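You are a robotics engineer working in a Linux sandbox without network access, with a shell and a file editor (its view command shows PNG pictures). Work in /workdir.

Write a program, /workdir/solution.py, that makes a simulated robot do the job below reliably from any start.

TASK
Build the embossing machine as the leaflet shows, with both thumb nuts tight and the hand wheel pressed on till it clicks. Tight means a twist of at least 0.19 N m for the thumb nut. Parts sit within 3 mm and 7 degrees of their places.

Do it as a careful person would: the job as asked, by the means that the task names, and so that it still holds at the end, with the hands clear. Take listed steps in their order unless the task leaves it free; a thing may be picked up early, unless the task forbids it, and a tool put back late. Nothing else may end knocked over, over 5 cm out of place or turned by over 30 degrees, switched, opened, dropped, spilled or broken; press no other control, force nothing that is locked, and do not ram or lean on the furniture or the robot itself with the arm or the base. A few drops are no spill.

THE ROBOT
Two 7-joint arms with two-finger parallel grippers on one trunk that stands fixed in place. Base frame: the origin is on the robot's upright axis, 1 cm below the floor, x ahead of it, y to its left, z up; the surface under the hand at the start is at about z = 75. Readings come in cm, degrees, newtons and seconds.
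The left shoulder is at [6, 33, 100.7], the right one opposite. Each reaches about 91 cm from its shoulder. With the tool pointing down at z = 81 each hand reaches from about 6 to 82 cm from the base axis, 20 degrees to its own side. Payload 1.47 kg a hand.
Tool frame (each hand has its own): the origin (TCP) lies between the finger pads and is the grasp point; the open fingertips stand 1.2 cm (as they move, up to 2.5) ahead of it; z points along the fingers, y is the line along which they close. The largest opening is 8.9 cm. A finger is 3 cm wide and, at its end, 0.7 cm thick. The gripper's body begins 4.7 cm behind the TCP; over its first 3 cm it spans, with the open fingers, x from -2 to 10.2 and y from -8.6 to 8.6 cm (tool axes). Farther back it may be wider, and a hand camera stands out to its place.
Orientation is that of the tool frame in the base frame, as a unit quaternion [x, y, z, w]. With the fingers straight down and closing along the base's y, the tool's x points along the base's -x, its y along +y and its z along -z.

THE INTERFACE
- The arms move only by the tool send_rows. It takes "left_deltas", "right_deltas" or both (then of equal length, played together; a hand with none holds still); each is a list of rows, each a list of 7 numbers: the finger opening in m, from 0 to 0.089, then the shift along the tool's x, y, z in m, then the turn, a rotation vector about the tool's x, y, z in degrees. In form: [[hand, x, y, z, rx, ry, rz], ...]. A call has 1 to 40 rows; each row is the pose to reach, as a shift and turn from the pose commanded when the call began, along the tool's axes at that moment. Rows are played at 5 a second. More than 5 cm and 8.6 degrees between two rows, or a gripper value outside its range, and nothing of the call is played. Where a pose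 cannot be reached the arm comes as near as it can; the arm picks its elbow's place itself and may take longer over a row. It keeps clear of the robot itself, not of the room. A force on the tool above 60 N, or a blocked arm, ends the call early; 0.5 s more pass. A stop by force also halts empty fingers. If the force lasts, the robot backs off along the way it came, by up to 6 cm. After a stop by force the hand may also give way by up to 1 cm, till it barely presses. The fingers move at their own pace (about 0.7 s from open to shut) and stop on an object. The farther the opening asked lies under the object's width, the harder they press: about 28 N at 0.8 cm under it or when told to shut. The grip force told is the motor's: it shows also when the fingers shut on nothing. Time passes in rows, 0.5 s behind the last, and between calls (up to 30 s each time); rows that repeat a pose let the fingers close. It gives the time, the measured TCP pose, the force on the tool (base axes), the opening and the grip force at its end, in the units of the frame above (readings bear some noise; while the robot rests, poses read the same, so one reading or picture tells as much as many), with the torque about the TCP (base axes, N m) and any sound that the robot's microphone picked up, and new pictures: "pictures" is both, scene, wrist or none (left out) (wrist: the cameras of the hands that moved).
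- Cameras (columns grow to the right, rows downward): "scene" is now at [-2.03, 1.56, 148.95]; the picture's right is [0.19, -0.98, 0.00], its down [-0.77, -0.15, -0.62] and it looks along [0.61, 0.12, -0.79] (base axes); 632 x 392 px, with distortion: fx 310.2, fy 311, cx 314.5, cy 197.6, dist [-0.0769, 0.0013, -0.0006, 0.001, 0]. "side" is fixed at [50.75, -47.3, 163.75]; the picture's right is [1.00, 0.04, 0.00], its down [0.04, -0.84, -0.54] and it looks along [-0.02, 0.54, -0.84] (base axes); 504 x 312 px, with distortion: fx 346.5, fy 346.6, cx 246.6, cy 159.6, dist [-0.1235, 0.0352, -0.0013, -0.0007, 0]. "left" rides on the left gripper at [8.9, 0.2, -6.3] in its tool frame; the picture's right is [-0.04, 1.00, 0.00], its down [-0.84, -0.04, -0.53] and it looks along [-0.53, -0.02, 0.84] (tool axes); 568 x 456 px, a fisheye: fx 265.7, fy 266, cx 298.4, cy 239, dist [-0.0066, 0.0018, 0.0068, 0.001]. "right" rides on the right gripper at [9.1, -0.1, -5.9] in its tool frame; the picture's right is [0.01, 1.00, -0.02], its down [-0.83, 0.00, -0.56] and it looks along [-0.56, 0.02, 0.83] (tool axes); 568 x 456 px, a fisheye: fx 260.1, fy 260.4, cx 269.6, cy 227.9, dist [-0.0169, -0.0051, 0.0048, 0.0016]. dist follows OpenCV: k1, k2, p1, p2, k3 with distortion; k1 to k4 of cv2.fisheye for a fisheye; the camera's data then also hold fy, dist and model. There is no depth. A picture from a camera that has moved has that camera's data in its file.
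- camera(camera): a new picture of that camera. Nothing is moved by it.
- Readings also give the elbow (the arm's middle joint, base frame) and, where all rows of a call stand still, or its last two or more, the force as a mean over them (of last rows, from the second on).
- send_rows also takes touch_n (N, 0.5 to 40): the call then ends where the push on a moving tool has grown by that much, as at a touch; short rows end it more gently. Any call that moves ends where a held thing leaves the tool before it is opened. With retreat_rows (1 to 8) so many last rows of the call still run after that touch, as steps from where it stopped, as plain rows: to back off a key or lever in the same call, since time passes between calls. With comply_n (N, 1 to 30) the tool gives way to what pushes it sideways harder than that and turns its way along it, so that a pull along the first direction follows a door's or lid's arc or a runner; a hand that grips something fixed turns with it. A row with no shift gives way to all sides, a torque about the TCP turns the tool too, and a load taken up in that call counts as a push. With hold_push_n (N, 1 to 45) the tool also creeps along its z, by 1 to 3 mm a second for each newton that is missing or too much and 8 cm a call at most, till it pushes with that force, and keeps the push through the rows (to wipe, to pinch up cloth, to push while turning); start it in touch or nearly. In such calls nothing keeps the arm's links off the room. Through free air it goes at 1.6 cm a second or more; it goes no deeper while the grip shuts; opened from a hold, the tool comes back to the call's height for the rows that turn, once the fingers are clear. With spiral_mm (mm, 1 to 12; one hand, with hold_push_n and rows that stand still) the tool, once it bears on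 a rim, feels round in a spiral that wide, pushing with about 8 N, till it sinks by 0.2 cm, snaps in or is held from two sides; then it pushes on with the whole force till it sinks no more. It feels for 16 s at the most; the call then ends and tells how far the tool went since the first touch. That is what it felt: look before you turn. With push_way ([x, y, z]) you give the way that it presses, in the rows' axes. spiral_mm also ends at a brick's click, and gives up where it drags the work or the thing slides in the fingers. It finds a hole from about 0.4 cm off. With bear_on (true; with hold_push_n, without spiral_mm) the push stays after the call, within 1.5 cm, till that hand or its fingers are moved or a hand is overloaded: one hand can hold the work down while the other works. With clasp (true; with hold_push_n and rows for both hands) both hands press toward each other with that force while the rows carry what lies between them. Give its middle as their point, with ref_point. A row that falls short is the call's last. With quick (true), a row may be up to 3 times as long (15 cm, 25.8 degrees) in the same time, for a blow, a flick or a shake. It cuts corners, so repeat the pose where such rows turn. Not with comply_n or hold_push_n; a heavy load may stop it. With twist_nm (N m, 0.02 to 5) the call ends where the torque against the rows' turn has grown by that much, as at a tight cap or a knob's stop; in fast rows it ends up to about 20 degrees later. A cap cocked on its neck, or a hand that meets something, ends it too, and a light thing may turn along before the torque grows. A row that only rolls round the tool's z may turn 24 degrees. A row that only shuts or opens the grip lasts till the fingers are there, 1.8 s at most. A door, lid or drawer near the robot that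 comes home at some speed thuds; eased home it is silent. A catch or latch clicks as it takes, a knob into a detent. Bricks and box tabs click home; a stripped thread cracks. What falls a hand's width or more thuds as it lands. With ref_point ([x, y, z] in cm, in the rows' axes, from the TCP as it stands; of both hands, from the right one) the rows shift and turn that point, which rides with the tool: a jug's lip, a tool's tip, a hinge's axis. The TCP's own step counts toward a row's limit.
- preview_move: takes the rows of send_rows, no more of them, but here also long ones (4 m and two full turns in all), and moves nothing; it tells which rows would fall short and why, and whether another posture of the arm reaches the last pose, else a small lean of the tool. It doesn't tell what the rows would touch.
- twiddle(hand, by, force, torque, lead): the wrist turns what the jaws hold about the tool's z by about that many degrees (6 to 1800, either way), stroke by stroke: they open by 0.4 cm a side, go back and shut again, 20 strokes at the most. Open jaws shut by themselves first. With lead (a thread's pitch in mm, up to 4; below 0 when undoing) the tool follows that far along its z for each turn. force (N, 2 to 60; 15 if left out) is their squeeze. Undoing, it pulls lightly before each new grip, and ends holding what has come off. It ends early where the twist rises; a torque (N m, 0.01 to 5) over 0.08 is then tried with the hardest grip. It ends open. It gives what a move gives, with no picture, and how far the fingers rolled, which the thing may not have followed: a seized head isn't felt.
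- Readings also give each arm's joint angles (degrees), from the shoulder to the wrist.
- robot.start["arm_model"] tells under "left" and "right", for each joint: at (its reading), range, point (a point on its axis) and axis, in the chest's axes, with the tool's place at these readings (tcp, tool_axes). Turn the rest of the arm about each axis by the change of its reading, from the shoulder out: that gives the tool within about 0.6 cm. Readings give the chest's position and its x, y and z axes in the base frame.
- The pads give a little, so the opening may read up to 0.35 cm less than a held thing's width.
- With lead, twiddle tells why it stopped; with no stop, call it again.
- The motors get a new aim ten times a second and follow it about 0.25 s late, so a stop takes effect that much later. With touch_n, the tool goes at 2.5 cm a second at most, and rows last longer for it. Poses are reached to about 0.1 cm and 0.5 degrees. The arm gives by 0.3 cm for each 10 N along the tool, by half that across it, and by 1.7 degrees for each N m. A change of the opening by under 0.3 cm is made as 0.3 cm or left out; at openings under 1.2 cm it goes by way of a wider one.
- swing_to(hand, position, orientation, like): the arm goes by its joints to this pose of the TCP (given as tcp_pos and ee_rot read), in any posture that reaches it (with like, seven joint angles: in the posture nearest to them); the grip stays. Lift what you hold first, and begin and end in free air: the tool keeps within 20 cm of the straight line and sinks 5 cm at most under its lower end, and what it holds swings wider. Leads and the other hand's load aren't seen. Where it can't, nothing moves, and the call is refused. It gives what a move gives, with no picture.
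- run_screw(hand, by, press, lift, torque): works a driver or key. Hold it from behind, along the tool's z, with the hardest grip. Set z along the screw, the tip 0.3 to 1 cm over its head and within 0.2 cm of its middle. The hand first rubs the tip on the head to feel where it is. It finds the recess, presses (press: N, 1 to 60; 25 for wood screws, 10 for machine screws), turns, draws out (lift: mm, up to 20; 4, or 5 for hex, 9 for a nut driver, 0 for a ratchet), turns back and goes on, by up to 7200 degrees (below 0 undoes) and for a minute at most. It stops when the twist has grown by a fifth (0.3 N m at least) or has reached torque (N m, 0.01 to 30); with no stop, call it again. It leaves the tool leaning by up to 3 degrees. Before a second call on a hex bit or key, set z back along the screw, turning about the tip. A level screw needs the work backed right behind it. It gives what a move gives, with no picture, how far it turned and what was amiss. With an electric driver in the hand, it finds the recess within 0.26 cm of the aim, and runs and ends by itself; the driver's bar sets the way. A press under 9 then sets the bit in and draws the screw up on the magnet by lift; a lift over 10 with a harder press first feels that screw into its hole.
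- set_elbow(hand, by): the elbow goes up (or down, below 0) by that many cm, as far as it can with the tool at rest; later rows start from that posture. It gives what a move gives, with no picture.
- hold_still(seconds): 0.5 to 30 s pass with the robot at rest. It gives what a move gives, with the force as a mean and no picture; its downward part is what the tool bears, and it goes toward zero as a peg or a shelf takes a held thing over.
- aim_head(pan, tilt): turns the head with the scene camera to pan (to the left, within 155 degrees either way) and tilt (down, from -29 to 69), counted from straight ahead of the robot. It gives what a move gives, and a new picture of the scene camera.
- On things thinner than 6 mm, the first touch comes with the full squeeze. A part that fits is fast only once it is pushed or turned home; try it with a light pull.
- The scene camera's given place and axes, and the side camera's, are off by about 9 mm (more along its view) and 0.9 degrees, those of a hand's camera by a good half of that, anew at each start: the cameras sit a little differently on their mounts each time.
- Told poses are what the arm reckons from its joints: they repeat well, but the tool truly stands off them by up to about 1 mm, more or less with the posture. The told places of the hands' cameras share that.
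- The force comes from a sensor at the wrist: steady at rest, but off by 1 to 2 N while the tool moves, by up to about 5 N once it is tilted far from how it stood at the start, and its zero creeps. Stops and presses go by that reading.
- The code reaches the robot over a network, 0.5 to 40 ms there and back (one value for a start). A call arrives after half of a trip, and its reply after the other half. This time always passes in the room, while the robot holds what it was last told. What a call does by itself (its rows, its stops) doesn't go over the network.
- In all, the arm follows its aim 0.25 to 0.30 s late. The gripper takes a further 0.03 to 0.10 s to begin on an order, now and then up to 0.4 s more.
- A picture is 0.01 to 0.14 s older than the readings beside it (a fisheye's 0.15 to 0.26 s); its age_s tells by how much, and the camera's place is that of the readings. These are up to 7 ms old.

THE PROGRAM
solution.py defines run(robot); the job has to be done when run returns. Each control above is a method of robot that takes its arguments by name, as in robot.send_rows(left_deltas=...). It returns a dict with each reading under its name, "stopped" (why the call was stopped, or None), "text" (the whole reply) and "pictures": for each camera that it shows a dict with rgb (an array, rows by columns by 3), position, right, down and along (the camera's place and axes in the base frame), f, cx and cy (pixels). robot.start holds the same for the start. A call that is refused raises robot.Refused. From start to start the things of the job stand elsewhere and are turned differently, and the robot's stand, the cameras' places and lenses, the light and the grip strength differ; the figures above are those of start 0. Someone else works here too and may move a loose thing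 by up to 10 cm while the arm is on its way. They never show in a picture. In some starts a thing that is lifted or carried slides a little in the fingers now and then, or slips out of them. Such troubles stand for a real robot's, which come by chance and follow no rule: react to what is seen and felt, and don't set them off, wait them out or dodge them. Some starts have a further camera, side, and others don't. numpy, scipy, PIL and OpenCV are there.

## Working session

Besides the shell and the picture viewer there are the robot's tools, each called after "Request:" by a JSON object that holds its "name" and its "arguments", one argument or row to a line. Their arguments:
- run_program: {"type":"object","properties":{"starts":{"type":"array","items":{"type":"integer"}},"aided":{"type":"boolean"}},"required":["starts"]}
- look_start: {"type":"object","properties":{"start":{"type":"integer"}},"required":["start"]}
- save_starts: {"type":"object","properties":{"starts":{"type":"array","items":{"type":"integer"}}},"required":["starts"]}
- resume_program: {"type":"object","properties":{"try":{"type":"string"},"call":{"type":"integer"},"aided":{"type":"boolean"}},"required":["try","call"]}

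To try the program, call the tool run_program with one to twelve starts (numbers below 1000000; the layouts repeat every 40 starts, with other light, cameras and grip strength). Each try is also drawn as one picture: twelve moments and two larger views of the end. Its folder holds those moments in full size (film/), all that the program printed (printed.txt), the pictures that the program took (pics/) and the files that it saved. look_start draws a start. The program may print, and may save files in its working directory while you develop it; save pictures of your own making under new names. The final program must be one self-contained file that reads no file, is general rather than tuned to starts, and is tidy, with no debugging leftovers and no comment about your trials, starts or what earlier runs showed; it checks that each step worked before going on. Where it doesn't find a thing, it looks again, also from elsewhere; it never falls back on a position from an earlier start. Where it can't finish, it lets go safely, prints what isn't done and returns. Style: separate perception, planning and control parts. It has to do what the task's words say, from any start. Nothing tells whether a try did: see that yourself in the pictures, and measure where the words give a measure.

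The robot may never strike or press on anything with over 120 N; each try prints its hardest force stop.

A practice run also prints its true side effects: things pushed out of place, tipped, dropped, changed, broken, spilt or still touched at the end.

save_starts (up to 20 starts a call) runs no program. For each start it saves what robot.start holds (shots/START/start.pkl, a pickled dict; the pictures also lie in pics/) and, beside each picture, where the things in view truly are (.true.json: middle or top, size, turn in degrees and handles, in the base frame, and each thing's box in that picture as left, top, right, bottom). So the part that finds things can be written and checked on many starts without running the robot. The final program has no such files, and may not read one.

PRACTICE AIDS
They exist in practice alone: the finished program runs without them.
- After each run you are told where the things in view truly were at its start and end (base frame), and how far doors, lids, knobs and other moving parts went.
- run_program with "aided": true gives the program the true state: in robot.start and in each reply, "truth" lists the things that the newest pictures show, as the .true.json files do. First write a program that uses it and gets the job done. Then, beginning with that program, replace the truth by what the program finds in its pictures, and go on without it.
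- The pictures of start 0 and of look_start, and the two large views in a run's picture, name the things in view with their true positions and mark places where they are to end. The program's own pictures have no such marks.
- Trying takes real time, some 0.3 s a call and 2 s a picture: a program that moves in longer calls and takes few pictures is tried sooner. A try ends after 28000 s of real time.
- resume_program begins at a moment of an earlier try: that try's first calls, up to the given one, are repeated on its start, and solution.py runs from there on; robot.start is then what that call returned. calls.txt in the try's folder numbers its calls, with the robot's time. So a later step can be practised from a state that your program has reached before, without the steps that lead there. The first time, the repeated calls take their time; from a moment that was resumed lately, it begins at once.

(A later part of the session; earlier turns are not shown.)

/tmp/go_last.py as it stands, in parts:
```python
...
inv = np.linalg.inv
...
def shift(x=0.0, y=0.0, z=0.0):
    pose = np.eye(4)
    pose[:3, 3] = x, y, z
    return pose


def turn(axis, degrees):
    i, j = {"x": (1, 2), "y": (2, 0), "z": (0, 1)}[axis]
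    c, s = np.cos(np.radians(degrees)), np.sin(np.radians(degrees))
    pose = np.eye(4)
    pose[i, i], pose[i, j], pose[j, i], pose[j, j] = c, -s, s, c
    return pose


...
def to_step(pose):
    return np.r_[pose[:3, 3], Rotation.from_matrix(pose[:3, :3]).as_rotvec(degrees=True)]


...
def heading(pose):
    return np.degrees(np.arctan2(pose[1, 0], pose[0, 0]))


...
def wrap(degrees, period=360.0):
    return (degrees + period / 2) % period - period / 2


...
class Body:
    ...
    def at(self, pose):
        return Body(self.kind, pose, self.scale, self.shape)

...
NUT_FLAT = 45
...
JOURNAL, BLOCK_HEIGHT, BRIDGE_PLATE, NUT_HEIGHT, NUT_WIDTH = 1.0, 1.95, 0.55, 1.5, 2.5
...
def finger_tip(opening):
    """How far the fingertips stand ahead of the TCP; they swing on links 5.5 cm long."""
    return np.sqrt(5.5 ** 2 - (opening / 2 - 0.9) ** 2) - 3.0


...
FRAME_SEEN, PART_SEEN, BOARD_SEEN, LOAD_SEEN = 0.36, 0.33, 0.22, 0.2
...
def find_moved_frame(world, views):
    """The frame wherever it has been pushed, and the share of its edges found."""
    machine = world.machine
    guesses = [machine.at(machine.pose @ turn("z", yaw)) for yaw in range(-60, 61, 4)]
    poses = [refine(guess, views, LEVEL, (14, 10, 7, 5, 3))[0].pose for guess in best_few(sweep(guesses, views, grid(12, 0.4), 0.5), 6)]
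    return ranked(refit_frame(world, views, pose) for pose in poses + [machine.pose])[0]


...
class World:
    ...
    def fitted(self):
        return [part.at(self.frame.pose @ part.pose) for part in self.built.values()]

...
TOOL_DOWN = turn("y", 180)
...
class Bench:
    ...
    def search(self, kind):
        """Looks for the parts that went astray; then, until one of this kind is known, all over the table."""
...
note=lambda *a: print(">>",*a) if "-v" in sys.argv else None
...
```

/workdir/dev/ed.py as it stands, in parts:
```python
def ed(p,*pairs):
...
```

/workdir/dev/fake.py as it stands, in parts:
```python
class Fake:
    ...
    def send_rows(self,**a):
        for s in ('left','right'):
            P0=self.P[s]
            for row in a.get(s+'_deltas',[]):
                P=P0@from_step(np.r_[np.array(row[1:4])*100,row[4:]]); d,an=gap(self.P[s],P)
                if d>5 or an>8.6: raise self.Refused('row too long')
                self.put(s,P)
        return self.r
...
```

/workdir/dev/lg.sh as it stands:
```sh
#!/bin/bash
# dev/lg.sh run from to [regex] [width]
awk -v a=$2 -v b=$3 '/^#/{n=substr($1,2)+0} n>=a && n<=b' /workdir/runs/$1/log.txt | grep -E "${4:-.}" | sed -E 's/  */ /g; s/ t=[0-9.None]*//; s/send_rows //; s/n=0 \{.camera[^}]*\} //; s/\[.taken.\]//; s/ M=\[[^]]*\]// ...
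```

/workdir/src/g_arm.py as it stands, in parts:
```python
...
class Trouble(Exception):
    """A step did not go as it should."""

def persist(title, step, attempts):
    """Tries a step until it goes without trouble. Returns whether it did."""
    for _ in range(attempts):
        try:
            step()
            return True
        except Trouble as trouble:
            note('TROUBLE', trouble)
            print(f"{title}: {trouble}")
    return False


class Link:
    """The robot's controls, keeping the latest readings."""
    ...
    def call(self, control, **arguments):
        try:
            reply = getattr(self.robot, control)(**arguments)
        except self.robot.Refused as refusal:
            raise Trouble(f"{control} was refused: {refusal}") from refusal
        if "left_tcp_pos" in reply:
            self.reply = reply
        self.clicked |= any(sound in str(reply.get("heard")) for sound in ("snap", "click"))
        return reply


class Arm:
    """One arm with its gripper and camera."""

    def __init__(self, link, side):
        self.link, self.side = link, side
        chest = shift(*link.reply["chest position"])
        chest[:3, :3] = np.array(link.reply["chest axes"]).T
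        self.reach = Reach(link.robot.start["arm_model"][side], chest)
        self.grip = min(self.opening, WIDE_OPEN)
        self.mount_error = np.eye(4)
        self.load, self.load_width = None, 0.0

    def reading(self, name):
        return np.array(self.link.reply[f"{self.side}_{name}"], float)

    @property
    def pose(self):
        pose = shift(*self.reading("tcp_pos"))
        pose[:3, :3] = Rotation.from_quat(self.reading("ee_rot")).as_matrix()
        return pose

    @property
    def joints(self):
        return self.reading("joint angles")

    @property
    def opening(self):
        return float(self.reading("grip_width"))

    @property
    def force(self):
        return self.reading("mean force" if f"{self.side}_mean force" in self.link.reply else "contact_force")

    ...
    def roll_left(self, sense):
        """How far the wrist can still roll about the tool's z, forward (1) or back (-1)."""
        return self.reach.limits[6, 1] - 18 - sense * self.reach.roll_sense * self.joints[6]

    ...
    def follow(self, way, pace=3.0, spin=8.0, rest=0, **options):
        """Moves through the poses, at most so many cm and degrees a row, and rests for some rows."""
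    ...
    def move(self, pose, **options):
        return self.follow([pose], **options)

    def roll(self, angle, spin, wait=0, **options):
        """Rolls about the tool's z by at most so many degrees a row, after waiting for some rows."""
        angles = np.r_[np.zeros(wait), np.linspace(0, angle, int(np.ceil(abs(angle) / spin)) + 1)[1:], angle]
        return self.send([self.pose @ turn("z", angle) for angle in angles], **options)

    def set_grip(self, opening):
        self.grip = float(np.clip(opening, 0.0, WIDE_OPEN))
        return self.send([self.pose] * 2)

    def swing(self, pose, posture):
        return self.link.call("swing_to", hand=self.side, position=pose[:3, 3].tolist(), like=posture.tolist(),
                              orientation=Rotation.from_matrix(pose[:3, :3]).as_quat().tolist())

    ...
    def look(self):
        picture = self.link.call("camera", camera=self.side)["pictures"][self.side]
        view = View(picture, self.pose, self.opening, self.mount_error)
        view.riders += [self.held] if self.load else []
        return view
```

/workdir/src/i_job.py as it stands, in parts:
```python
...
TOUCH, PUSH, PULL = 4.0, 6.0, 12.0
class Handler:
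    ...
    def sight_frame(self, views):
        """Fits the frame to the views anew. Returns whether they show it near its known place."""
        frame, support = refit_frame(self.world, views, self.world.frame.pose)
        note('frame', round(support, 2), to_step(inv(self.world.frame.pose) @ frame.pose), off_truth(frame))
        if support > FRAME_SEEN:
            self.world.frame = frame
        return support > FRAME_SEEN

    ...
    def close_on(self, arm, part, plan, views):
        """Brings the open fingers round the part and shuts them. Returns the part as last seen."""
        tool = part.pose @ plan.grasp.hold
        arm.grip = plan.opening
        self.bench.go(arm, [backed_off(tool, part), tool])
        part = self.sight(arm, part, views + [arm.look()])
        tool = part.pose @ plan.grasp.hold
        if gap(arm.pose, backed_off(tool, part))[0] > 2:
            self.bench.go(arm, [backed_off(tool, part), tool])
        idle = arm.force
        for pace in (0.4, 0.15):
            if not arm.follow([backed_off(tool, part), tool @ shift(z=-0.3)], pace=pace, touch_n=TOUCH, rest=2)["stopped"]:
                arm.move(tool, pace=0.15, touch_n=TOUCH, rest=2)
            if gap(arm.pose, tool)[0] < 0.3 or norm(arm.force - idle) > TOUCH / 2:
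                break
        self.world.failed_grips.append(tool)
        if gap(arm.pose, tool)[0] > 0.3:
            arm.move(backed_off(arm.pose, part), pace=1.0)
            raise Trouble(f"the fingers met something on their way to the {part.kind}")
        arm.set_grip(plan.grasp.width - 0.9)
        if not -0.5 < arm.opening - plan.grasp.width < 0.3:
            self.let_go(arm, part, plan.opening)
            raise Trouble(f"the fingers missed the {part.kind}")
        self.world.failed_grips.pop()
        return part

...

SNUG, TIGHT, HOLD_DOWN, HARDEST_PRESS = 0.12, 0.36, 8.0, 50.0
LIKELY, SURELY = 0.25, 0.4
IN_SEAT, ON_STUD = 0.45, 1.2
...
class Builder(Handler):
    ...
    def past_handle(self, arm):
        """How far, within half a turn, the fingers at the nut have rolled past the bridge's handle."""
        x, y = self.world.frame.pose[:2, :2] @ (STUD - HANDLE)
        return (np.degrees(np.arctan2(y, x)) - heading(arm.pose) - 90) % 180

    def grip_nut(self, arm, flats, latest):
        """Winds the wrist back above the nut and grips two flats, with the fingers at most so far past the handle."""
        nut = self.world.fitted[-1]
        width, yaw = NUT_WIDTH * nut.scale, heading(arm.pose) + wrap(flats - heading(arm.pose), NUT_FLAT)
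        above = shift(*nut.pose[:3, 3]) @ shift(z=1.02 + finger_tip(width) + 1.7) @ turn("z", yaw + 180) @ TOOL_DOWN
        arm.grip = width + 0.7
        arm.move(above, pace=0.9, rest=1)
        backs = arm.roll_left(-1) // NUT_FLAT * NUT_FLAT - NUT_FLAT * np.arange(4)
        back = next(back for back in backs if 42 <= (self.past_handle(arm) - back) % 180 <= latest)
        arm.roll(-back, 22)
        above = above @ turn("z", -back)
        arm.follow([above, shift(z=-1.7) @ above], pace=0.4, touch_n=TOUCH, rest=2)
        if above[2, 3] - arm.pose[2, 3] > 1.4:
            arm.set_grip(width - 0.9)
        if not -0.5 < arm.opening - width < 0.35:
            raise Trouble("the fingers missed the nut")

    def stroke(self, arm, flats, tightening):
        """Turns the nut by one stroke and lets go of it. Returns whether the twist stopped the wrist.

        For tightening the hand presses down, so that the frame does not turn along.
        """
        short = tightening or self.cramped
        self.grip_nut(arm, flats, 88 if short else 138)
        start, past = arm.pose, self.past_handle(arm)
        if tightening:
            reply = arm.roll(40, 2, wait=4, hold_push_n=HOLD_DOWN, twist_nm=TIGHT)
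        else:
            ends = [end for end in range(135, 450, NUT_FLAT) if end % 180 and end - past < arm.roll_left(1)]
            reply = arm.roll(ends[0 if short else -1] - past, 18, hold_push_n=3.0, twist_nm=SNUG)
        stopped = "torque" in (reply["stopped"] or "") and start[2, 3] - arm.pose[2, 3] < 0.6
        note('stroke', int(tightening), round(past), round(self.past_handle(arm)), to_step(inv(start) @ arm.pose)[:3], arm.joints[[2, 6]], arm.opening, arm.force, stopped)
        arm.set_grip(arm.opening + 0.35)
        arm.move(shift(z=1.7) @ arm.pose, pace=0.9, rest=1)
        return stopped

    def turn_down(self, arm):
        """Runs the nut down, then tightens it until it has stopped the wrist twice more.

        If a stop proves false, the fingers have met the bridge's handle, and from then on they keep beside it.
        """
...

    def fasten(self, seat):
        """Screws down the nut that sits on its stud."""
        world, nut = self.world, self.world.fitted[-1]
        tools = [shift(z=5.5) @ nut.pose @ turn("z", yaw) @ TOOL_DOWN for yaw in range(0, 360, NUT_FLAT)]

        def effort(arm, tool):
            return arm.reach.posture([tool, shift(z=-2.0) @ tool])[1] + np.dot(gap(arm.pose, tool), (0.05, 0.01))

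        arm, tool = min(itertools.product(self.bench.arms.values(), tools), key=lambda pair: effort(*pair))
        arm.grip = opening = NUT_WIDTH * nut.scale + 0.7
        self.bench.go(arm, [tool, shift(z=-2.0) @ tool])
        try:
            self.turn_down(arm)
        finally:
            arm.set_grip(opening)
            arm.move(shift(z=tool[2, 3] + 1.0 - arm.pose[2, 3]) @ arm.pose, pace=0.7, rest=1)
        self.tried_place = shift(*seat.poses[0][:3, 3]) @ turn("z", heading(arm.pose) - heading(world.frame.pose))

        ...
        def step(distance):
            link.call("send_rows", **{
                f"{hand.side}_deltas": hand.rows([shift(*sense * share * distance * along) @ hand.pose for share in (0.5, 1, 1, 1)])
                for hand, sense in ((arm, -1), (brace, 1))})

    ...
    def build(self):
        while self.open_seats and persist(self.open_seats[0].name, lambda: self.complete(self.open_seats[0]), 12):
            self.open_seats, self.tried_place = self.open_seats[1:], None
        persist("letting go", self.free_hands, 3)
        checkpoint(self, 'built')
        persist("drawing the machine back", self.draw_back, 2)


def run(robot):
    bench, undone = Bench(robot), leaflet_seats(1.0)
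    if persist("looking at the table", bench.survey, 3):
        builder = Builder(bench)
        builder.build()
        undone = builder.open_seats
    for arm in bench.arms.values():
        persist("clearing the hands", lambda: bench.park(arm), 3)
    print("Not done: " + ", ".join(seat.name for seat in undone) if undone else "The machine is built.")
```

View /workdir/runs/027_start22/film.png

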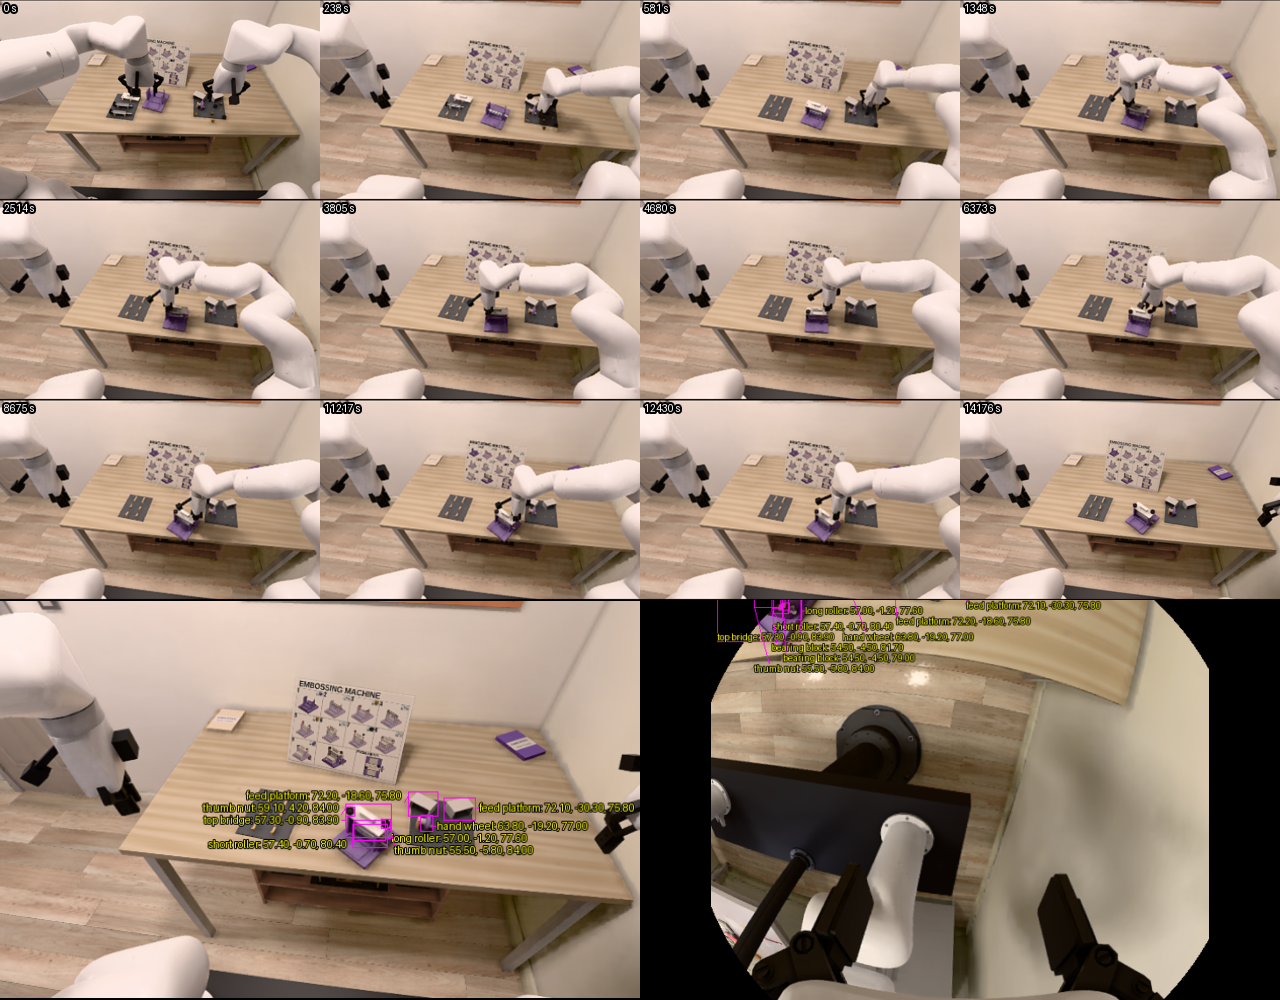

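```bash
cd /workdir && grep -E "twist_nm" runs/027_start22/log.txt | sed -n 8,34p | sed -E 's/ +/ /g; s/ t=[0-9.]*//; s/send_rows right//; s/ q=\[[^]]*\]//; s/hold_push_n/push/' | cut -c1-330; python - <<'E'
import glob,re
for d in sorted(glob.glob('/workdir/runs/02[5-7]_*')):
    out=[]
    for l in open(d+'/log.txt'):
        if "'twist_nm': 0.36" in l:
            m=re.search(r'M=\[(\S+), (\S+), (\S+)\] w=(\S+)/(\S+)',l); out.append((m.group(3),m.group(5),'S' if 'torque' in l else '-'))
    print(d[14:], ' '.join(f'{a}/{b}{c}' for a,b,c in out[:8]))
E
```

```text
#301  n=14 {'push': 3.0, 'twist_nm': 0.12} p=[59.63, 8.66, 86.64] F=[0.9, 2.7, 2.4] M=[-0.06, 0.06, 0.03] w=2.32/27.6 
#308  n=14 {'push': 3.0, 'twist_nm': 0.12} p=[59.62, 8.7, 86.65] F=[-0.5, 2.3, 3.2] M=[-0.02, 0.09, 0.01] w=2.32/22.5 
#315  n=14 {'push': 3.0, 'twist_nm': 0.12} p=[59.62, 8.61, 86.72] F=[0.4, 0.3, 1.1] M=[-0.11, 0.06, -0.08] w=2.32/22.4 ['stopped in row 6 (right hand): the torque grew by the amount asked; the commanded pose is now the measured one']
#323  n=25 {'push': 8.0, 'twist_nm': 0.36} p=[59.68, 8.87, 86.29] F=[-1.7, -0.8, 8.4] M=[-0.11, 0.0, 0.1] w=2.52/26.9 
#331  n=6 {'push': 3.0, 'twist_nm': 0.12} p=[59.61, 8.64, 86.61] F=[-0.5, -0.3, 1.5] M=[-0.06, 0.08, -0.1] w=2.32/24.6 ['stopped in row 3 (right hand): the torque grew by the amount asked; the commanded pose is now the measured one']
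#339  n=25 {'push': 8.0, 'twist_nm': 0.36} p=[59.58, 8.82, 86.5] F=[0.7, 0.3, 0.4] M=[-0.08, 0.04, 0.08] w=2.35/22.9 ['stopped in row 8 (right hand): the torque grew by the amount asked; the commanded pose is now the measured one']
#347  n=25 {'push': 8.0, 'twist_nm': 0.36} p=[59.6, 8.78, 86.21] F=[-1.2, -0.4, 7.5] M=[-0.01, 0.02, -0.07] w=2.35/27.6 
#355  n=4 {'push': 3.0, 'twist_nm': 0.12} p=[59.6, 8.73, 86.58] F=[0.2, 0.2, 0.7] M=[-0.14, 0.03, 0.02] w=2.32/23.0 ['stopped in row 2 (right hand): the torque grew by the amount asked; the commanded pose is now the measured one']
#363  n=25 {'push': 8.0, 'twist_nm': 0.36} p=[59.55, 8.73, 86.63] F=[-0.4, -0.3, 1.2] M=[-0.06, 0.0, 0.08] w=2.35/28.5 ['stopped in row 7 (right hand): the torque grew by the amount asked; the commanded pose is now the measured one']
#371  n=25 {'push': 8.0, 'twist_nm': 0.36} p=[59.54, 8.76, 86.19] F=[-1.5, -1.3, 7.9] M=[-0.1, 0.05, -0.07] w=2.35/23.4 
#379  n=4 {'push': 3.0, 'twist_nm': 0.12} p=[59.53, 8.73, 86.57] F=[0.0, -0.5, 1.1] M=[-0.19, 0.02, 0.08] w=2.32/27.6 ['stopped in row 2 (right hand): the torque grew by the amount asked; the commanded pose is now the measured one']
#387  n=25 {'push': 8.0, 'twist_nm': 0.36} p=[59.51, 8.78, 86.15] F=[-2.4, -1.3, 6.3] M=[-0.11, 0.07, -0.03] w=2.41/23.8 
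#395  n=4 {'push': 3.0, 'twist_nm': 0.12} p=[59.49, 8.76, 86.53] F=[1.1, 0.2, 0.3] M=[-0.01, 0.0, 0.07] w=2.32/24.0 ['stopped in row 2 (right hand): the torque grew by the amount asked; the commanded pose is now the measured one']
#403  n=25 {'push': 8.0, 'twist_nm': 0.36} p=[59.47, 8.77, 86.22] F=[-1.6, -1.1, 7.3] M=[-0.12, 0.11, -0.08] w=2.41/23.3 
#411  n=4 {'push': 3.0, 'twist_nm': 0.12} p=[59.47, 8.81, 86.6] F=[0.4, 0.2, 0.5] M=[-0.1, 0.02, 0.09] w=2.35/24.3 ['stopped in row 2 (right hand): the torque grew by the amount asked; the commanded pose is now the measured one']
#419  n=25 {'push': 8.0, 'twist_nm': 0.36} p=[59.44, 8.7, 86.54] F=[-0.2, 0.3, 1.4] M=[-0.14, 0.06, 0.11] w=2.35/28.0 ['stopped in row 7 (right hand): the torque grew by the amount asked; the commanded pose is now the measured one']
#427  n=25 {'push': 8.0, 'twist_nm': 0.36} p=[59.47, 8.6, 86.11] F=[-4.1, -1.6, 7.4] M=[-0.11, -0.01, -0.03] w=2.35/27.7 
#435  n=7 {'push': 3.0, 'twist_nm': 0.12} p=[59.37, 8.71, 86.56] F=[-0.3, 1.0, 0.3] M=[-0.07, -0.04, 0.04] w=2.32/22.7 ['stopped in row 2 (right hand): the torque grew by the amount asked; the commanded pose is now the measured one']
#443  n=25 {'push': 8.0, 'twist_nm': 0.36} p=[59.38, 8.66, 86.53] F=[-0.3, 0.4, 1.0] M=[-0.13, 0.0, 0.09] w=2.35/28.1 ['stopped in row 7 (right hand): the torque grew by the amount asked; the commanded pose is now the measured one']
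#451  n=25 {'push': 8.0, 'twist_nm': 0.36} p=[59.37, 8.73, 86.2] F=[-0.4, 0.7, 7.0] M=[-0.1, 0.04, -0.08] w=2.35/22.8 
#459  n=7 {'push': 3.0, 'twist_nm': 0.12} p=[59.3, 8.72, 86.55] F=[-0.6, 1.6, 0.7] M=[-0.05, 0.04, -0.03] w=2.32/27.3 ['stopped in row 2 (right hand): the torque grew by the amount asked; the commanded pose is now the measured one']
#467  n=25 {'push': 8.0, 'twist_nm': 0.36} p=[59.39, 8.59, 86.47] F=[-0.6, 0.1, 1.1] M=[-0.07, -0.06, 0.08] w=2.41/24.1 ['stopped in row 8 (right hand): the torque grew by the amount asked; the commanded pose is now the measured one']
#475  n=25 {'push': 8.0, 'twist_nm': 0.36} p=[59.34, 8.64, 86.22] F=[-1.4, 0.0, 8.5] M=[-0.13, -0.03, 0.06] w=2.32/23.7 
#483  n=6 {'push': 3.0, 'twist_nm': 0.12} p=[59.35, 8.65, 86.53] F=[-0.1, 1.5, 0.3] M=[-0.13, 0.08, -0.05] w=2.32/27.7 ['stopped in row 2 (right hand): the torque grew by the amount asked; the commanded pose is now the measured one']
#491  n=25 {'push': 8.0, 'twist_nm': 0.36} p=[59.31, 8.65, 86.53] F=[-0.6, 0.1, 0.5] M=[-0.11, 0.0, 0.05] w=2.41/24.2 ['stopped in row 8 (right hand): the torque grew by the amount asked; the commanded pose is now the measured one']
#499  n=25 {'push': 8.0, 'twist_nm': 0.36} p=[59.35, 8.59, 86.17] F=[-3.2, -1.7, 7.8] M=[-0.14, 0.1, 0.11] w=2.32/24.2 
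#507  n=6 {'push': 3.0, 'twist_nm': 0.12} p=[59.26, 8.61, 86.53] F=[1.6, 2.1, -0.1] M=[-0.06, -0.08, 0.1] w=2.32/24.2 ['stopped in row 2 (right hand): the torque grew by the amount asked; the commanded pose is now the measured one']
025_start1 -0.04/22.7S 0.0/22.4S 0.01/22.7- -0.08/22.9S 0.02/27.5S
025_start14 
025_start15 -0.05/23.4S -0.14/22.7S 0.02/27.5- -0.27/25.0S -0.21/24.9S
025_start26 -0.05/27.0S 0.06/22.6S 0.0/27.4- 0.12/23.4- 0.06/23.0S 0.05/22.9S
026_start12 -0.01/23.0S -0.02/27.8S 0.02/22.9- 0.02/23.2S -0.07/27.7S
026_start13 0.06/22.9S -0.16/27.3S -0.01/27.7S -0.09/23.0S
026_start14 0.01/25.7S 0.04/22.8S 0.04/25.2- -0.08/25.2S -0.1/22.0S
026_start17 -0.21/27.5S -0.14/22.6S -0.11/22.2S -0.18/22.1S
026_start21 -0.09/22.6S 0.01/27.8S 0.05/23.6S -0.22/22.4S
026_start22 
026_start23 0.13/23.1S 0.01/27.5- 0.06/22.7S 0.03/28.2S -0.05/27.1S -0.03/24.9- 0.05/22.2S -0.04/23.2-
026_start3 -0.03/22.6S -0.19/27.9S -0.19/23.0S -0.26/22.3S
026_start4 -0.01/28.0S -0.31/27.9S -0.28/24.7S -0.12/22.7S
026_start7 
027_start0 -0.27/22.0S -0.21/27.8S 0.01/27.1- 0.02/23.0S -0.33/27.7S
027_start2 -0.1/22.1S -0.23/27.7S -0.1/22.7S -0.11/27.3S
027_start22 0.1/26.9- 0.08/22.9S -0.07/27.6- 0.08/28.5S -0.07/23.4- -0.03/23.8- -0.08/23.3- 0.11/28.0S
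027_start24 -0.09/27.8S -0.01/22.7S -0.12/22.6S 0.09/23.1S
027_start25 -0.1/22.6S -0.26/27.3S 0.02/28.1- -0.21/25.0S -0.19/22.2S
027_start27 -0.19/22.7S -0.22/22.1S 0.0/27.4- -0.32/22.5S -0.25/27.2S
027_start28 -0.1/27.9S -0.11/22.8S 0.01/24.6- -0.14/27.8S -0.2/22.7S
027_start29 -0.1/28.3S -0.02/23.5S 0.03/23.4S 0.01/24.6S
027_start30 0.07/22.7S 0.0/24.1- 0.01/22.2S -0.05/23.6- 0.0/28.1S -0.06/24.2- 0.08/27.2S 0.11/23.3S
027_start7 0.03/27.9- 0.0/22.7S 0.12/24.7- -0.07/27.8S 0.0/22.8S 0.09/22.0S -0.07/27.9S
```

```bash
cd /workdir && dev/lg.sh 027_start22 315 324 '^#' 150; grep -E "^#32[0-3] " runs/027_start22/log.txt | grep -o "M=[^w]*"; sed -n 320,326p runs/027_start22/calls.txt | cut -c1-120; cat > solution.py <<'E'
import numpy as np
def run(robot):
    r = robot.hold_still(seconds=0.5)
    def show(tag, r):
        print(tag, r['time'], 'q7', r['right_joint angles'][6], 'z', r['right_tcp_pos'][2], 'Mz', r['right_ft_torque'][2], 'F', r['right_contact_force'], 'w', r['right_grip_width'], r['right_grip_force'], (r['stopped'] or '')[:20])
    show('open', r)
    show('shut', robot.send_rows(right_deltas=[[0.0147,0,0,0,0,0,0]]*2))
    show('push', robot.send_rows(right_deltas=[[0.0147,0,0,0,0,0,0]]*4, hold_push_n=8.0))
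    for k in range(22):
        show(k, robot.send_rows(right_deltas=[[0.0147,0,0,0,0,0,2.0]]*2, hold_push_n=8.0))
E
```

```text
#315 right n=14 {'hold_push_n': 3.0, 'twist_nm': 0.12} p=[59.62, 8.61, 86.72] F=[0.4, 0.3, 1.1] w=2.32/22.4 q=[31, 49, 13, 62, -10, 70, -30] ['stopped
#316 right n=2 p=[59.61, 8.61, 86.72] F=[0.35, 0.41, 0.45] w=2.67/0.1 q=[31, 49, 13, 62, -10, 70, -30] 
#317 right n=3 p=[59.6, 8.57, 88.37] F=[0.4, 0.4, 0.2] w=2.67/0.1 q=[31, 48, 13, 60, -10, 72, -30] 
#318 camera right view 68 
#319 right n=2 p=[59.58, 8.67, 88.39] F=[0.4, 0.4, 0.2] w=3.07/0.1 q=[31, 49, 13, 60, -10, 72, -30] 
#320 right n=4 p=[59.62, 8.71, 88.35] F=[0.1, 0.5, 0.3] w=3.07/0.0 q=[27, 50, 20, 60, -16, 73, -72] 
#321 right n=8 {'touch_n': 4.0} p=[59.58, 8.76, 86.59] F=[0.4, 0.44, 0.38] w=3.04/0.1 q=[27, 50, 20, 61, -16, 71, -72] 
#322 right n=2 p=[59.57, 8.75, 86.59] F=[-0.07, 0.09, 0.61] w=2.32/22.3 q=[27, 50, 20, 61, -16, 71, -72] 
#323 right n=25 {'hold_push_n': 8.0, 'twist_nm': 0.36} p=[59.68, 8.87, 86.29] F=[-1.7, -0.8, 8.4] w=2.52/26.9 q=[30, 50, 13, 62, -11, 69, -35] 
#324 right n=2 p=[59.68, 8.87, 86.29] F=[0.13, 0.51, 0.67] w=2.81/0.2 q=[30, 50, 13, 62, -11, 69, -35] 
M=[-0.08, 0.03, 0.01] 
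M=[-0.06, 0.07, 0.02] 
M=[-0.08, 0.09, 0.0] 
M=[-0.11, 0.0, 0.1] 
320 748.7 s send_rows
321 750.8 s send_rows
322 752.0 s send_rows
323 759.2 s send_rows
324 760.7 s send_rows
325 761.9 s send_rows
326 761.9 s camera
```

Request:
{"name": "resume_program", "arguments": {
  "try": "027_start22",
  "call": 321
}}

```text
start 22: the program ran to its end; ended at 775 s after 25 calls; force stops 0; side effects: emb nut0 is still touched; picture: runs/028_start22/film.png
truly, at the start (base frame, cm): long roller middle [57.7, 30.0, 75.9], turned -7.0 degrees; short roller middle [63.8, 30.0, 75.9], turned -7.0 degrees; top bridge middle [72.0, 26.4, 75.8], turned 78.0 degrees; bearing block middle [53.4, -25.0, 74.3], turned 179.0 degrees; bearing block middle [58.2, -15.6, 74.8], turned -22.0 degrees; bearing block middle [58.7, -25.3, 74.8], turned -116.0 degrees; bearing block middle [66.8, -32.3, 74.8], turned 53.0 degrees; feed platform middle [72.2, -18.6, 75.8], turned -123.0 degrees; feed platform middle [72.1, -30.3, 75.8], turned 115.0 degrees; thumb nut middle [64.9, -28.4, 74.6], turned -107.0 degrees; thumb nut middle [56.2, -32.1, 74.6], turned 134.0 degrees; hand wheel middle [63.8, -19.2, 77.0], turned 82.0 degrees; embosser frame middle [69.3, 9.5, 78.8], turned -108.0 degrees; fittings board middle [66.6, -24.7, 75.8], turned -96.0 degrees; roller board middle [64.8, 29.6, 74.4], turned -97.0 degrees
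truly, at the end (base frame, cm): long roller middle [59.4, 3.0, 77.6], turned -18.0 degrees; short roller middle [59.5, 3.7, 80.4], turned -18.0 degrees; top bridge middle [59.6, 3.4, 83.9], turned -108.0 degrees; bearing block middle [58.1, -1.0, 81.7], turned -108.0 degrees; bearing block middle [58.0, -1.0, 79.0], turned -109.0 degrees; bearing block middle [61.0, 8.0, 79.0], turned 72.0 degrees; bearing block middle [60.9, 8.0, 81.7], turned 69.0 degrees; feed platform middle [72.2, -18.6, 75.8], turned -123.0 degrees; feed platform middle [72.1, -30.3, 75.8], turned 115.0 degrees; thumb nut middle [59.6, 8.8, 84.0], turned -56.0 degrees; thumb nut middle [56.2, -32.1, 74.6], turned 134.0 degrees; hand wheel middle [63.8, -19.2, 77.0], turned 83.0 degrees; embosser frame middle [59.5, 3.5, 78.8], turned -108.0 degrees; roller board middle [64.6, 29.6, 74.4], turned -97.0 degrees; fittings board middle [66.6, -24.7, 75.8], turned -96.0 degrees; embosser leaflet middle [96.7, 8.4, 86.6], turned -102.0 degrees
open 751.9 q7 -72.1 z 86.6 Mz 0.01 F [0.5, 0.4, 0.5] w 3.04 0.0 
shut 753.0 q7 -71.6 z 86.58 Mz 0.04 F [-0.9, -0.7, 0.6] w 2.32 22.1 
push 754.4 q7 -71.6 z 86.58 Mz 0.02 F [-3.6, -2.8, 8.4] w 2.32 22.3 
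0 755.3 q7 -70.4 z 86.56 Mz 0.11 F [-3.3, -3.1, 8.6] w 2.32 22.1 
1 756.3 q7 -68.6 z 86.55 Mz 0.14 F [-3.2, -3.0, 8.6] w 2.35 22.1 
2 757.2 q7 -66.6 z 86.55 Mz 0.18 F [-2.6, -3.2, 8.2] w 2.35 22.6 
3 758.2 q7 -64.9 z 86.54 Mz 0.19 F [-3.9, -4.1, 8.8] w 2.35 22.5 
4 759.1 q7 -62.9 z 86.53 Mz 0.21 F [-3.7, -3.5, 8.7] w 2.35 22.9 
5 760.2 q7 -61.3 z 86.53 Mz 0.2 F [-2.5, -2.4, 7.2] w 2.35 23.1 
6 761.1 q7 -59.4 z 86.53 Mz 0.26 F [-2.9, -2.8, 7.2] w 2.35 22.9 
7 762.1 q7 -57.7 z 86.52 Mz 0.23 F [-3.7, -3.3, 8.2] w 2.35 23.1 
8 763.0 q7 -55.4 z 86.5 Mz 0.25 F [-2.9, -2.6, 7.4] w 2.41 22.8 
9 764.0 q7 -53.8 z 86.49 Mz 0.24 F [-3.2, -2.7, 8.1] w 2.41 23.6 
10 764.9 q7 -51.7 z 86.46 Mz 0.22 F [-2.7, -1.7, 7.8] w 2.44 24.6 
11 765.9 q7 -49.9 z 86.44 Mz 0.24 F [-2.1, -1.3, 7.0] w 2.44 24.8 
12 766.8 q7 -47.9 z 86.42 Mz 0.24 F [-1.0, -1.1, 6.9] w 2.49 25.5 
13 767.8 q7 -46.1 z 86.39 Mz 0.23 F [-0.5, -0.6, 7.5] w 2.49 25.7 
14 768.7 q7 -44.3 z 86.36 Mz 0.21 F [-1.1, -0.9, 7.9] w 2.49 26.0 
15 769.7 q7 -42.1 z 86.35 Mz 0.19 F [-1.5, -1.0, 7.8] w 2.52 26.6 
16 770.6 q7 -40.5 z 86.33 Mz 0.14 F [-1.4, -1.0, 7.7] w 2.52 26.3 
17 771.6 q7 -38.5 z 86.31 Mz 0.17 F [-0.9, -0.9, 7.9] w 2.52 27.0 
18 772.5 q7 -36.6 z 86.29 Mz 0.15 F [-1.0, -0.6, 7.6] w 2.52 26.8 
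19 773.5 q7 -34.6 z 86.26 Mz 0.13 F [-1.3, -0.4, 7.7] w 2.52 26.5 
20 774.4 q7 -32.6 z 86.24 Mz 0.1 F [-0.6, -0.3, 8.0] w 2.52 26.5 
21 775.4 q7 -31.0 z 86.2 Mz 0.08 F [-0.5, -0.6, 7.9] w 2.52 25.8
```

```bash
cd /workdir && cat > solution.py <<'E'
import numpy as np
def run(robot):
    r = robot.hold_still(seconds=0.5)
    def show(tag, r):
        print(tag, r['right_joint angles'][6], r['right_tcp_pos'][2], 'M', r['right_ft_torque'][2], 'w', r['right_grip_width'], r['right_grip_force'], (r['stopped'] or '')[:20], end=' | ')
    for g in (0.0147, 0.0147, 0.012, 0.012, 0.008, 0.008, 0.0, 0.0, 0.0):
        robot.send_rows(right_deltas=[[0.030,0,0,0,0,0,0]]*2)
        show(g, robot.send_rows(right_deltas=[[g,0,0,0,0,0,0]]*2)); show('', robot.hold_still(seconds=1.0)); print()
    show('push', robot.send_rows(right_deltas=[[0.0,0,0,0,0,0,0]]*4, hold_push_n=8.0))
    for k in range(10):
        show(k, robot.send_rows(right_deltas=[[0.0,0,0,0,0,0,2.0]]*2, hold_push_n=8.0))
    print()
    for k in range(20):
        show(k, robot.send_rows(right_deltas=[[0.0,0,0,0,0,0,-2.0]]*2, hold_push_n=8.0))
E
```

```text
(no output)
```

Request:
{"name": "resume_program", "arguments": {
  "try": "027_start22",
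  "call": 321
}}

```text
start 22: the program ran to its end; ended at 816 s after 59 calls; force stops 0; side effects: emb nut0 is still touched; emb nut0 was turned back after it was tightened; picture: runs/029_start22/film.png
truly, at the start (base frame, cm): long roller middle [57.7, 30.0, 75.9], turned -7.0 degrees; short roller middle [63.8, 30.0, 75.9], turned -7.0 degrees; top bridge middle [72.0, 26.4, 75.8], turned 78.0 degrees; bearing block middle [53.4, -25.0, 74.3], turned 179.0 degrees; bearing block middle [58.2, -15.6, 74.8], turned -22.0 degrees; bearing block middle [58.7, -25.3, 74.8], turned -116.0 degrees; bearing block middle [66.8, -32.3, 74.8], turned 53.0 degrees; feed platform middle [72.2, -18.6, 75.8], turned -123.0 degrees; feed platform middle [72.1, -30.3, 75.8], turned 115.0 degrees; thumb nut middle [64.9, -28.4, 74.6], turned -107.0 degrees; thumb nut middle [56.2, -32.1, 74.6], turned 134.0 degrees; hand wheel middle [63.8, -19.2, 77.0], turned 82.0 degrees; embosser frame middle [69.3, 9.5, 78.8], turned -108.0 degrees; fittings board middle [66.6, -24.7, 75.8], turned -96.0 degrees; roller board middle [64.8, 29.6, 74.4], turned -97.0 degrees
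truly, at the end (base frame, cm): long roller middle [59.4, 3.0, 77.6], turned -18.0 degrees; short roller middle [59.5, 3.7, 80.4], turned -18.0 degrees; top bridge middle [59.6, 3.4, 83.9], turned -108.0 degrees; bearing block middle [58.0, -1.0, 79.0], turned -109.0 degrees; feed platform middle [72.2, -18.6, 75.8], turned -123.0 degrees; feed platform middle [72.1, -30.3, 75.8], turned 115.0 degrees; thumb nut middle [59.6, 8.8, 84.0], turned -22.0 degrees; thumb nut middle [56.2, -32.1, 74.6], turned 134.0 degrees; hand wheel middle [63.8, -19.2, 77.0], turned 83.0 degrees; embosser frame middle [59.5, 3.5, 78.8], turned -108.0 degrees; roller board middle [64.6, 29.6, 74.4], turned -97.0 degrees; fittings board middle [66.6, -24.7, 75.8], turned -96.0 degrees; embosser leaflet middle [96.7, 8.4, 86.6], turned -102.0 degrees
0.0147 -71.6 86.58 M 0.01 w 2.32 22.3  |  -71.6 86.58 M 0.01 w 2.32 22.2  | 
0.0147 -71.6 86.58 M 0.03 w 2.32 22.8  |  -71.7 86.58 M 0.01 w 2.32 22.8  | 
0.012 -71.7 86.59 M 0.03 w 2.32 28.5  |  -71.7 86.59 M 0.02 w 2.32 27.4  | 
0.012 -71.6 86.59 M 0.03 w 2.32 28.0  |  -71.7 86.59 M 0.04 w 2.32 28.1  | 
0.008 -71.7 86.59 M -0.02 w 2.32 27.7  |  -71.7 86.59 M 0.03 w 2.32 28.0  | 
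0.008 -71.7 86.59 M -0.02 w 2.32 27.8  |  -71.7 86.59 M -0.01 w 2.32 28.1  | 
0.0 -71.7 86.59 M 0.0 w 2.32 27.8  |  -71.7 86.59 M 0.0 w 2.32 27.7  | 
0.0 -71.7 86.59 M 0.01 w 2.32 27.9  |  -71.7 86.59 M -0.02 w 2.32 28.2  | 
0.0 -71.7 86.59 M 0.02 w 2.32 27.8  |  -71.7 86.59 M -0.01 w 2.32 27.9  | 
push -71.7 86.59 M 0.02 w 2.32 28.3  | 0 -70.3 86.58 M 0.15 w 2.32 28.1  | 1 -68.4 86.57 M 0.15 w 2.32 28.0  | 2 -66.9 86.56 M 0.25 w 2.35 28.1  | 3 -64.8 86.56 M 0.22 w 2.35 27.8  | 4 -63.1 86.56 M 0.14 w 2.35 27.4  | 5 -61.0 86.55 M 0.2 w 2.35 28.2  | 6 -59.3 86.54 M 0.27 w 2.35 28.1  | 7 -57.6 86.53 M 0.35 w 2.35 28.0  | 8 -55.8 86.53 M 0.32 w 2.35 28.1  | 9 -53.6 86.53 M 0.32 w 2.35 27.9  | 
0 -55.0 86.52 M 0.05 w 2.35 28.2  | 1 -56.9 86.49 M -0.1 w 2.32 28.4  | 2 -58.6 86.48 M -0.2 w 2.35 28.0  | 3 -60.3 86.47 M -0.19 w 2.35 27.4  | 4 -62.1 86.47 M -0.23 w 2.35 27.9  | 5 -64.1 86.46 M -0.19 w 2.35 28.4  | 6 -65.9 86.45 M -0.16 w 2.35 28.5  | 7 -67.9 86.45 M -0.15 w 2.35 27.5  | 8 -69.6 86.44 M -0.21 w 2.35 28.3  | 9 -71.7 86.44 M -0.16 w 2.35 28.0  | 10 -73.6 86.45 M -0.1 w 2.35 28.0  | 11 -75.3 86.45 M -0.09 w 2.35 27.8  | 12 -77.2 86.45 M -0.08 w 2.35 27.8  | 13 -79.0 86.45 M -0.05 w 2.35 28.5  | 14 -81.0 86.44 M -0.06 w 2.35 28.1  | 15 -83.2 86.44 M -0.07 w 2.35 27.7  | 16 -85.1 86.44 M -0.03 w 2.35 28.0  | 17 -86.9 86.43 M -0.03 w 2.35 27.6  | 18 -88.9 86.43 M -0.01 w 2.35 28.3  | 19 -90.4 86.42 M -0.02 w 2.35 27.9  |
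```

```bash
cd /workdir && PYTHONPATH=dev python - <<'E'
from ed import ed
ed('g_arm.py',
'''def persist(title, step, attempts):
    """Tries a step until it goes without trouble. Returns whether it did."""
    for _ in range(attempts):
        try:
            step()
            return True
        except Trouble as trouble:
            note('TROUBLE', trouble)
            print(f"{title}: {trouble}")
    return False


''','',
'''        return reply


class Arm:''','''        return reply

    def persist(self, title, step, attempts, seconds=900):
        """Tries a step until it goes without trouble, so often and so long at most. Returns whether it did."""
        deadline = self.reply["time"] + seconds
        for _ in range(attempts):
            try:
                step()
                return True
            except Trouble as trouble:
                note('TROUBLE', trouble)
                print(f"{title}: {trouble}")
            if self.reply["time"] > deadline:
                break
        return False


class Arm:''',
'''    @property
    def held(self):''','''    @property
    def twist(self):
        """The torque against a forward roll of the tool."""
        return -self.reading("ft_torque") @ self.pose[:3, 2]

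    @property
    def held(self):''',
'''    def swing(self''','''    def shut_on(self, width):
        """Grips a thing of that width with the full force. Returns whether it is between the fingers."""
        self.set_grip(width - 1.4)
        return -0.5 < self.opening - width < 0.33

    def swing(self''')
ed('i_job.py',
'''        arm.set_grip(plan.grasp.width - 0.9)
        if not -0.5 < arm.opening - plan.grasp.width < 0.3:
''','''        if not arm.shut_on(plan.grasp.width):
''',
'SNUG, TIGHT, HOLD_DOWN, HARDEST_PRESS = 0.12, 0.36, 8.0, 50.0\n',
'''# Twists of a nut, in N m: when it meets the bridge, when it is safely over the 0.19 asked for, and the one aimed at.
SNUG, TIGHT, WELL_TIGHT = 0.12, 0.23, 0.32
HOLD_DOWN, HARDEST_PRESS = (9.0, 12.0, 15.0), 50.0
''',
('''    def grip_nut(self''','''    def fasten(self'''),
'''    def grip_nut(self, arm, flats, latest):
        """Winds the wrist back above the nut and grips two flats, with the fingers at most so far past the handle.

        Returns what the twist read before the fingers shut.
        """
        nut = self.world.fitted[-1]
        width, yaw = NUT_WIDTH * nut.scale, heading(arm.pose) + wrap(flats - heading(arm.pose), NUT_FLAT)
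        above = shift(*nut.pose[:3, 3]) @ shift(z=1.02 + finger_tip(width) + 1.7) @ turn("z", yaw + 180) @ TOOL_DOWN
        arm.grip = width + 0.7
        arm.move(above, pace=0.9, rest=1)
        backs = arm.roll_left(-1) // NUT_FLAT * NUT_FLAT - NUT_FLAT * np.arange(4)
        back = next(back for back in backs if 42 <= (self.past_handle(arm) - back) % 180 <= latest)
        arm.roll(-back, 22)
        above, idle = above @ turn("z", -back), arm.twist
        arm.follow([above, shift(z=-1.7) @ above], pace=0.4, touch_n=TOUCH, rest=2)
        idle = (idle + arm.twist) / 2
        if above[2, 3] - arm.pose[2, 3] < 1.4 or not arm.shut_on(width):
            raise Trouble("the fingers missed the nut")
        return idle

    @staticmethod
    def leave_nut(arm):
        arm.set_grip(arm.opening + 0.35)
        arm.move(shift(z=1.7) @ arm.pose, pace=0.9, rest=1)

    def follow_frame(self, arm):
        """Sees from above the nut whether the frame has turned along with it."""
        if not self.sight_frame(views := [arm.look()]):
            frame, support = find_moved_frame(self.world, views)
            if support > FRAME_SEEN:
                self.world.frame = frame

    def run_down(self, arm, flats):
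        """Turns the nut stroke by stroke until a light twist stops the wrist."""
        for _ in range(70 if self.cramped else 25):
            self.grip_nut(arm, flats, 88 if self.cramped else 138)
            start, past = arm.pose, self.past_handle(arm)
            ends = [end for end in range(135, 450, NUT_FLAT) if end % 180 and end - past < arm.roll_left(1)]
            reply = arm.roll(ends[0 if self.cramped else -1] - past, 18, hold_push_n=3.0, twist_nm=SNUG)
            stopped = "torque" in (reply["stopped"] or "") and start[2, 3] - arm.pose[2, 3] < 0.6
            note('stroke', round(past), round(self.past_handle(arm)), to_step(inv(start) @ arm.pose)[:3], arm.joints[[2, 6]], arm.opening, arm.force, stopped)
            self.leave_nut(arm)
            if stopped:
                return
        raise Trouble("the nut does not come down")

    def twist_on(self, arm, push):
        """Turns the nut on in small steps while the twist grows, pressing down so that the frame does not turn along.

        Returns the greatest twist that two steps in a row have shown.
        """
        idle = self.grip_nut(arm, heading(arm.pose), 88)
        height, twists, held = arm.pose[2, 3], [0.0], [0.0]
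        while self.past_handle(arm) < 132 and max(held) < WELL_TIGHT and (max(held) < SNUG or len(held) - np.argmax(held) < 6):
            arm.roll(2.5, 2.5, wait=0 if twists[1:] else 4, hold_push_n=push)
            if height - arm.pose[2, 3] > 0.6:
                break
            twists.append(arm.twist - idle)
            held.append(np.mean(twists[-2:]))
        note('twist', push, round(idle, 2), np.array(twists[1:]), round(self.past_handle(arm)), round(height - arm.pose[2, 3], 2), arm.opening)
        self.leave_nut(arm)
        self.follow_frame(arm)
        return max(held)

    def turn_down(self, arm):
        """Runs the nut down and tightens it.

        If it then proves loose, the fingers had met the bridge's handle, and from then on they keep beside it.
        """
        flats = heading(self.world.fitted[-1].pose)
        for _ in range(3):
            self.run_down(arm, flats)
            self.follow_frame(arm)
            twist = 0.0
            for push, enough in zip(HOLD_DOWN, np.linspace(WELL_TIGHT, TIGHT, len(HOLD_DOWN))):
                twist = max(twist, self.twist_on(arm, push))
                if twist >= enough:
                    print(f"The nut is tightened to {twist:.2f} N m.")
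                    return
                if twist < SNUG:
                    self.cramped = True
                    break
            flats = heading(arm.pose)
        raise Trouble("the nut does not tighten")

''',
'''        while self.open_seats and persist(''','''        persist = self.bench.link.persist
        while self.open_seats and persist(''',
'if persist("looking at the table"','if bench.link.persist("looking at the table"',
'''        persist("clearing the hands"''','''        bench.link.persist("clearing the hands"''')
E
dev/build.sh && python dev/lint.py solution.py | grep -v "unused local"; dev/lg.sh 027_start7 805 840 '>>|camera' 170
```

```text
unused: []
attrs? {'SWIVELS', 'SOLVED'}
>> ===== front feed platform hover call 805 cpu 156
>> lower (0, 0) [-0.04 0.08 0.13]
#810 camera right view 150 
>> frame 0.39 [-0.01 0.24 -0. 0. 0. -0.17] e [ 0.01 -0.21 -0.11] yaw -0.4 tilt 0
>> sits 0.77 [ 0.05 -0.18 0.05] [-0.92 0.18 0.21] e [-0.03 -0.14 0.05] yaw -0.4 tilt 0
>> ===== hand wheel call 810 cpu 156
#812 camera right view 151 
#814 camera right view 152 
>> sight wheel 0.0 0.0 [-0.06 0.12 -0. 0.04 0.01 -1.02] e [-3.06 5.85 -1.71] yaw 20.4 tilt 157
>> TROUBLE the wheel is not where it was
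>> ===== hand wheel call 814 cpu 157
#816 camera right view 153 
#818 camera right view 154 
#821 camera right view 155 
>> found wheel [(0.28, 87, [59.9, -12.1, 75.3])]
#823 camera right view 156 
#826 camera right view 157 
#828 camera right view 158 
>> found wheel [(0.39, 82, [59.9, -12.1, 75.0])]
#830 camera right view 159 
#832 camera right view 160 
>> sight wheel 0.55 0.54 [-0.15 0. 0.05 -7.58 6.03 4.1 ] e [-0.02 -0.01 0.15] yaw -23.5 tilt 157
>> TROUBLE there is no way to take the hand wheel to its place
>> ===== hand wheel call 832 cpu 171
#834 camera right view 161 
#836 camera right view 162 
>> sight wheel 0.53 0.49 [ 0.02 0.04 -0.06 -13.51 2.87 -3.2 ] e [ 0.05 -0.01 0.15] yaw -9.3 tilt 157
>> TROUBLE there is no way to take the hand wheel to its place
>> ===== hand wheel call 836 cpu 172
#838 camera right view 163 
#840 camera right view 164 
>> sight wheel 0.6 0.62 [-0.02 -0.06 0.05 -3.98 2.93 4.25] e [-0.03 -0.01 0.15] yaw -12.0 tilt 157
>> TROUBLE there is no way to take the hand wheel to its place
>> ===== hand wheel call 840 cpu 173
```

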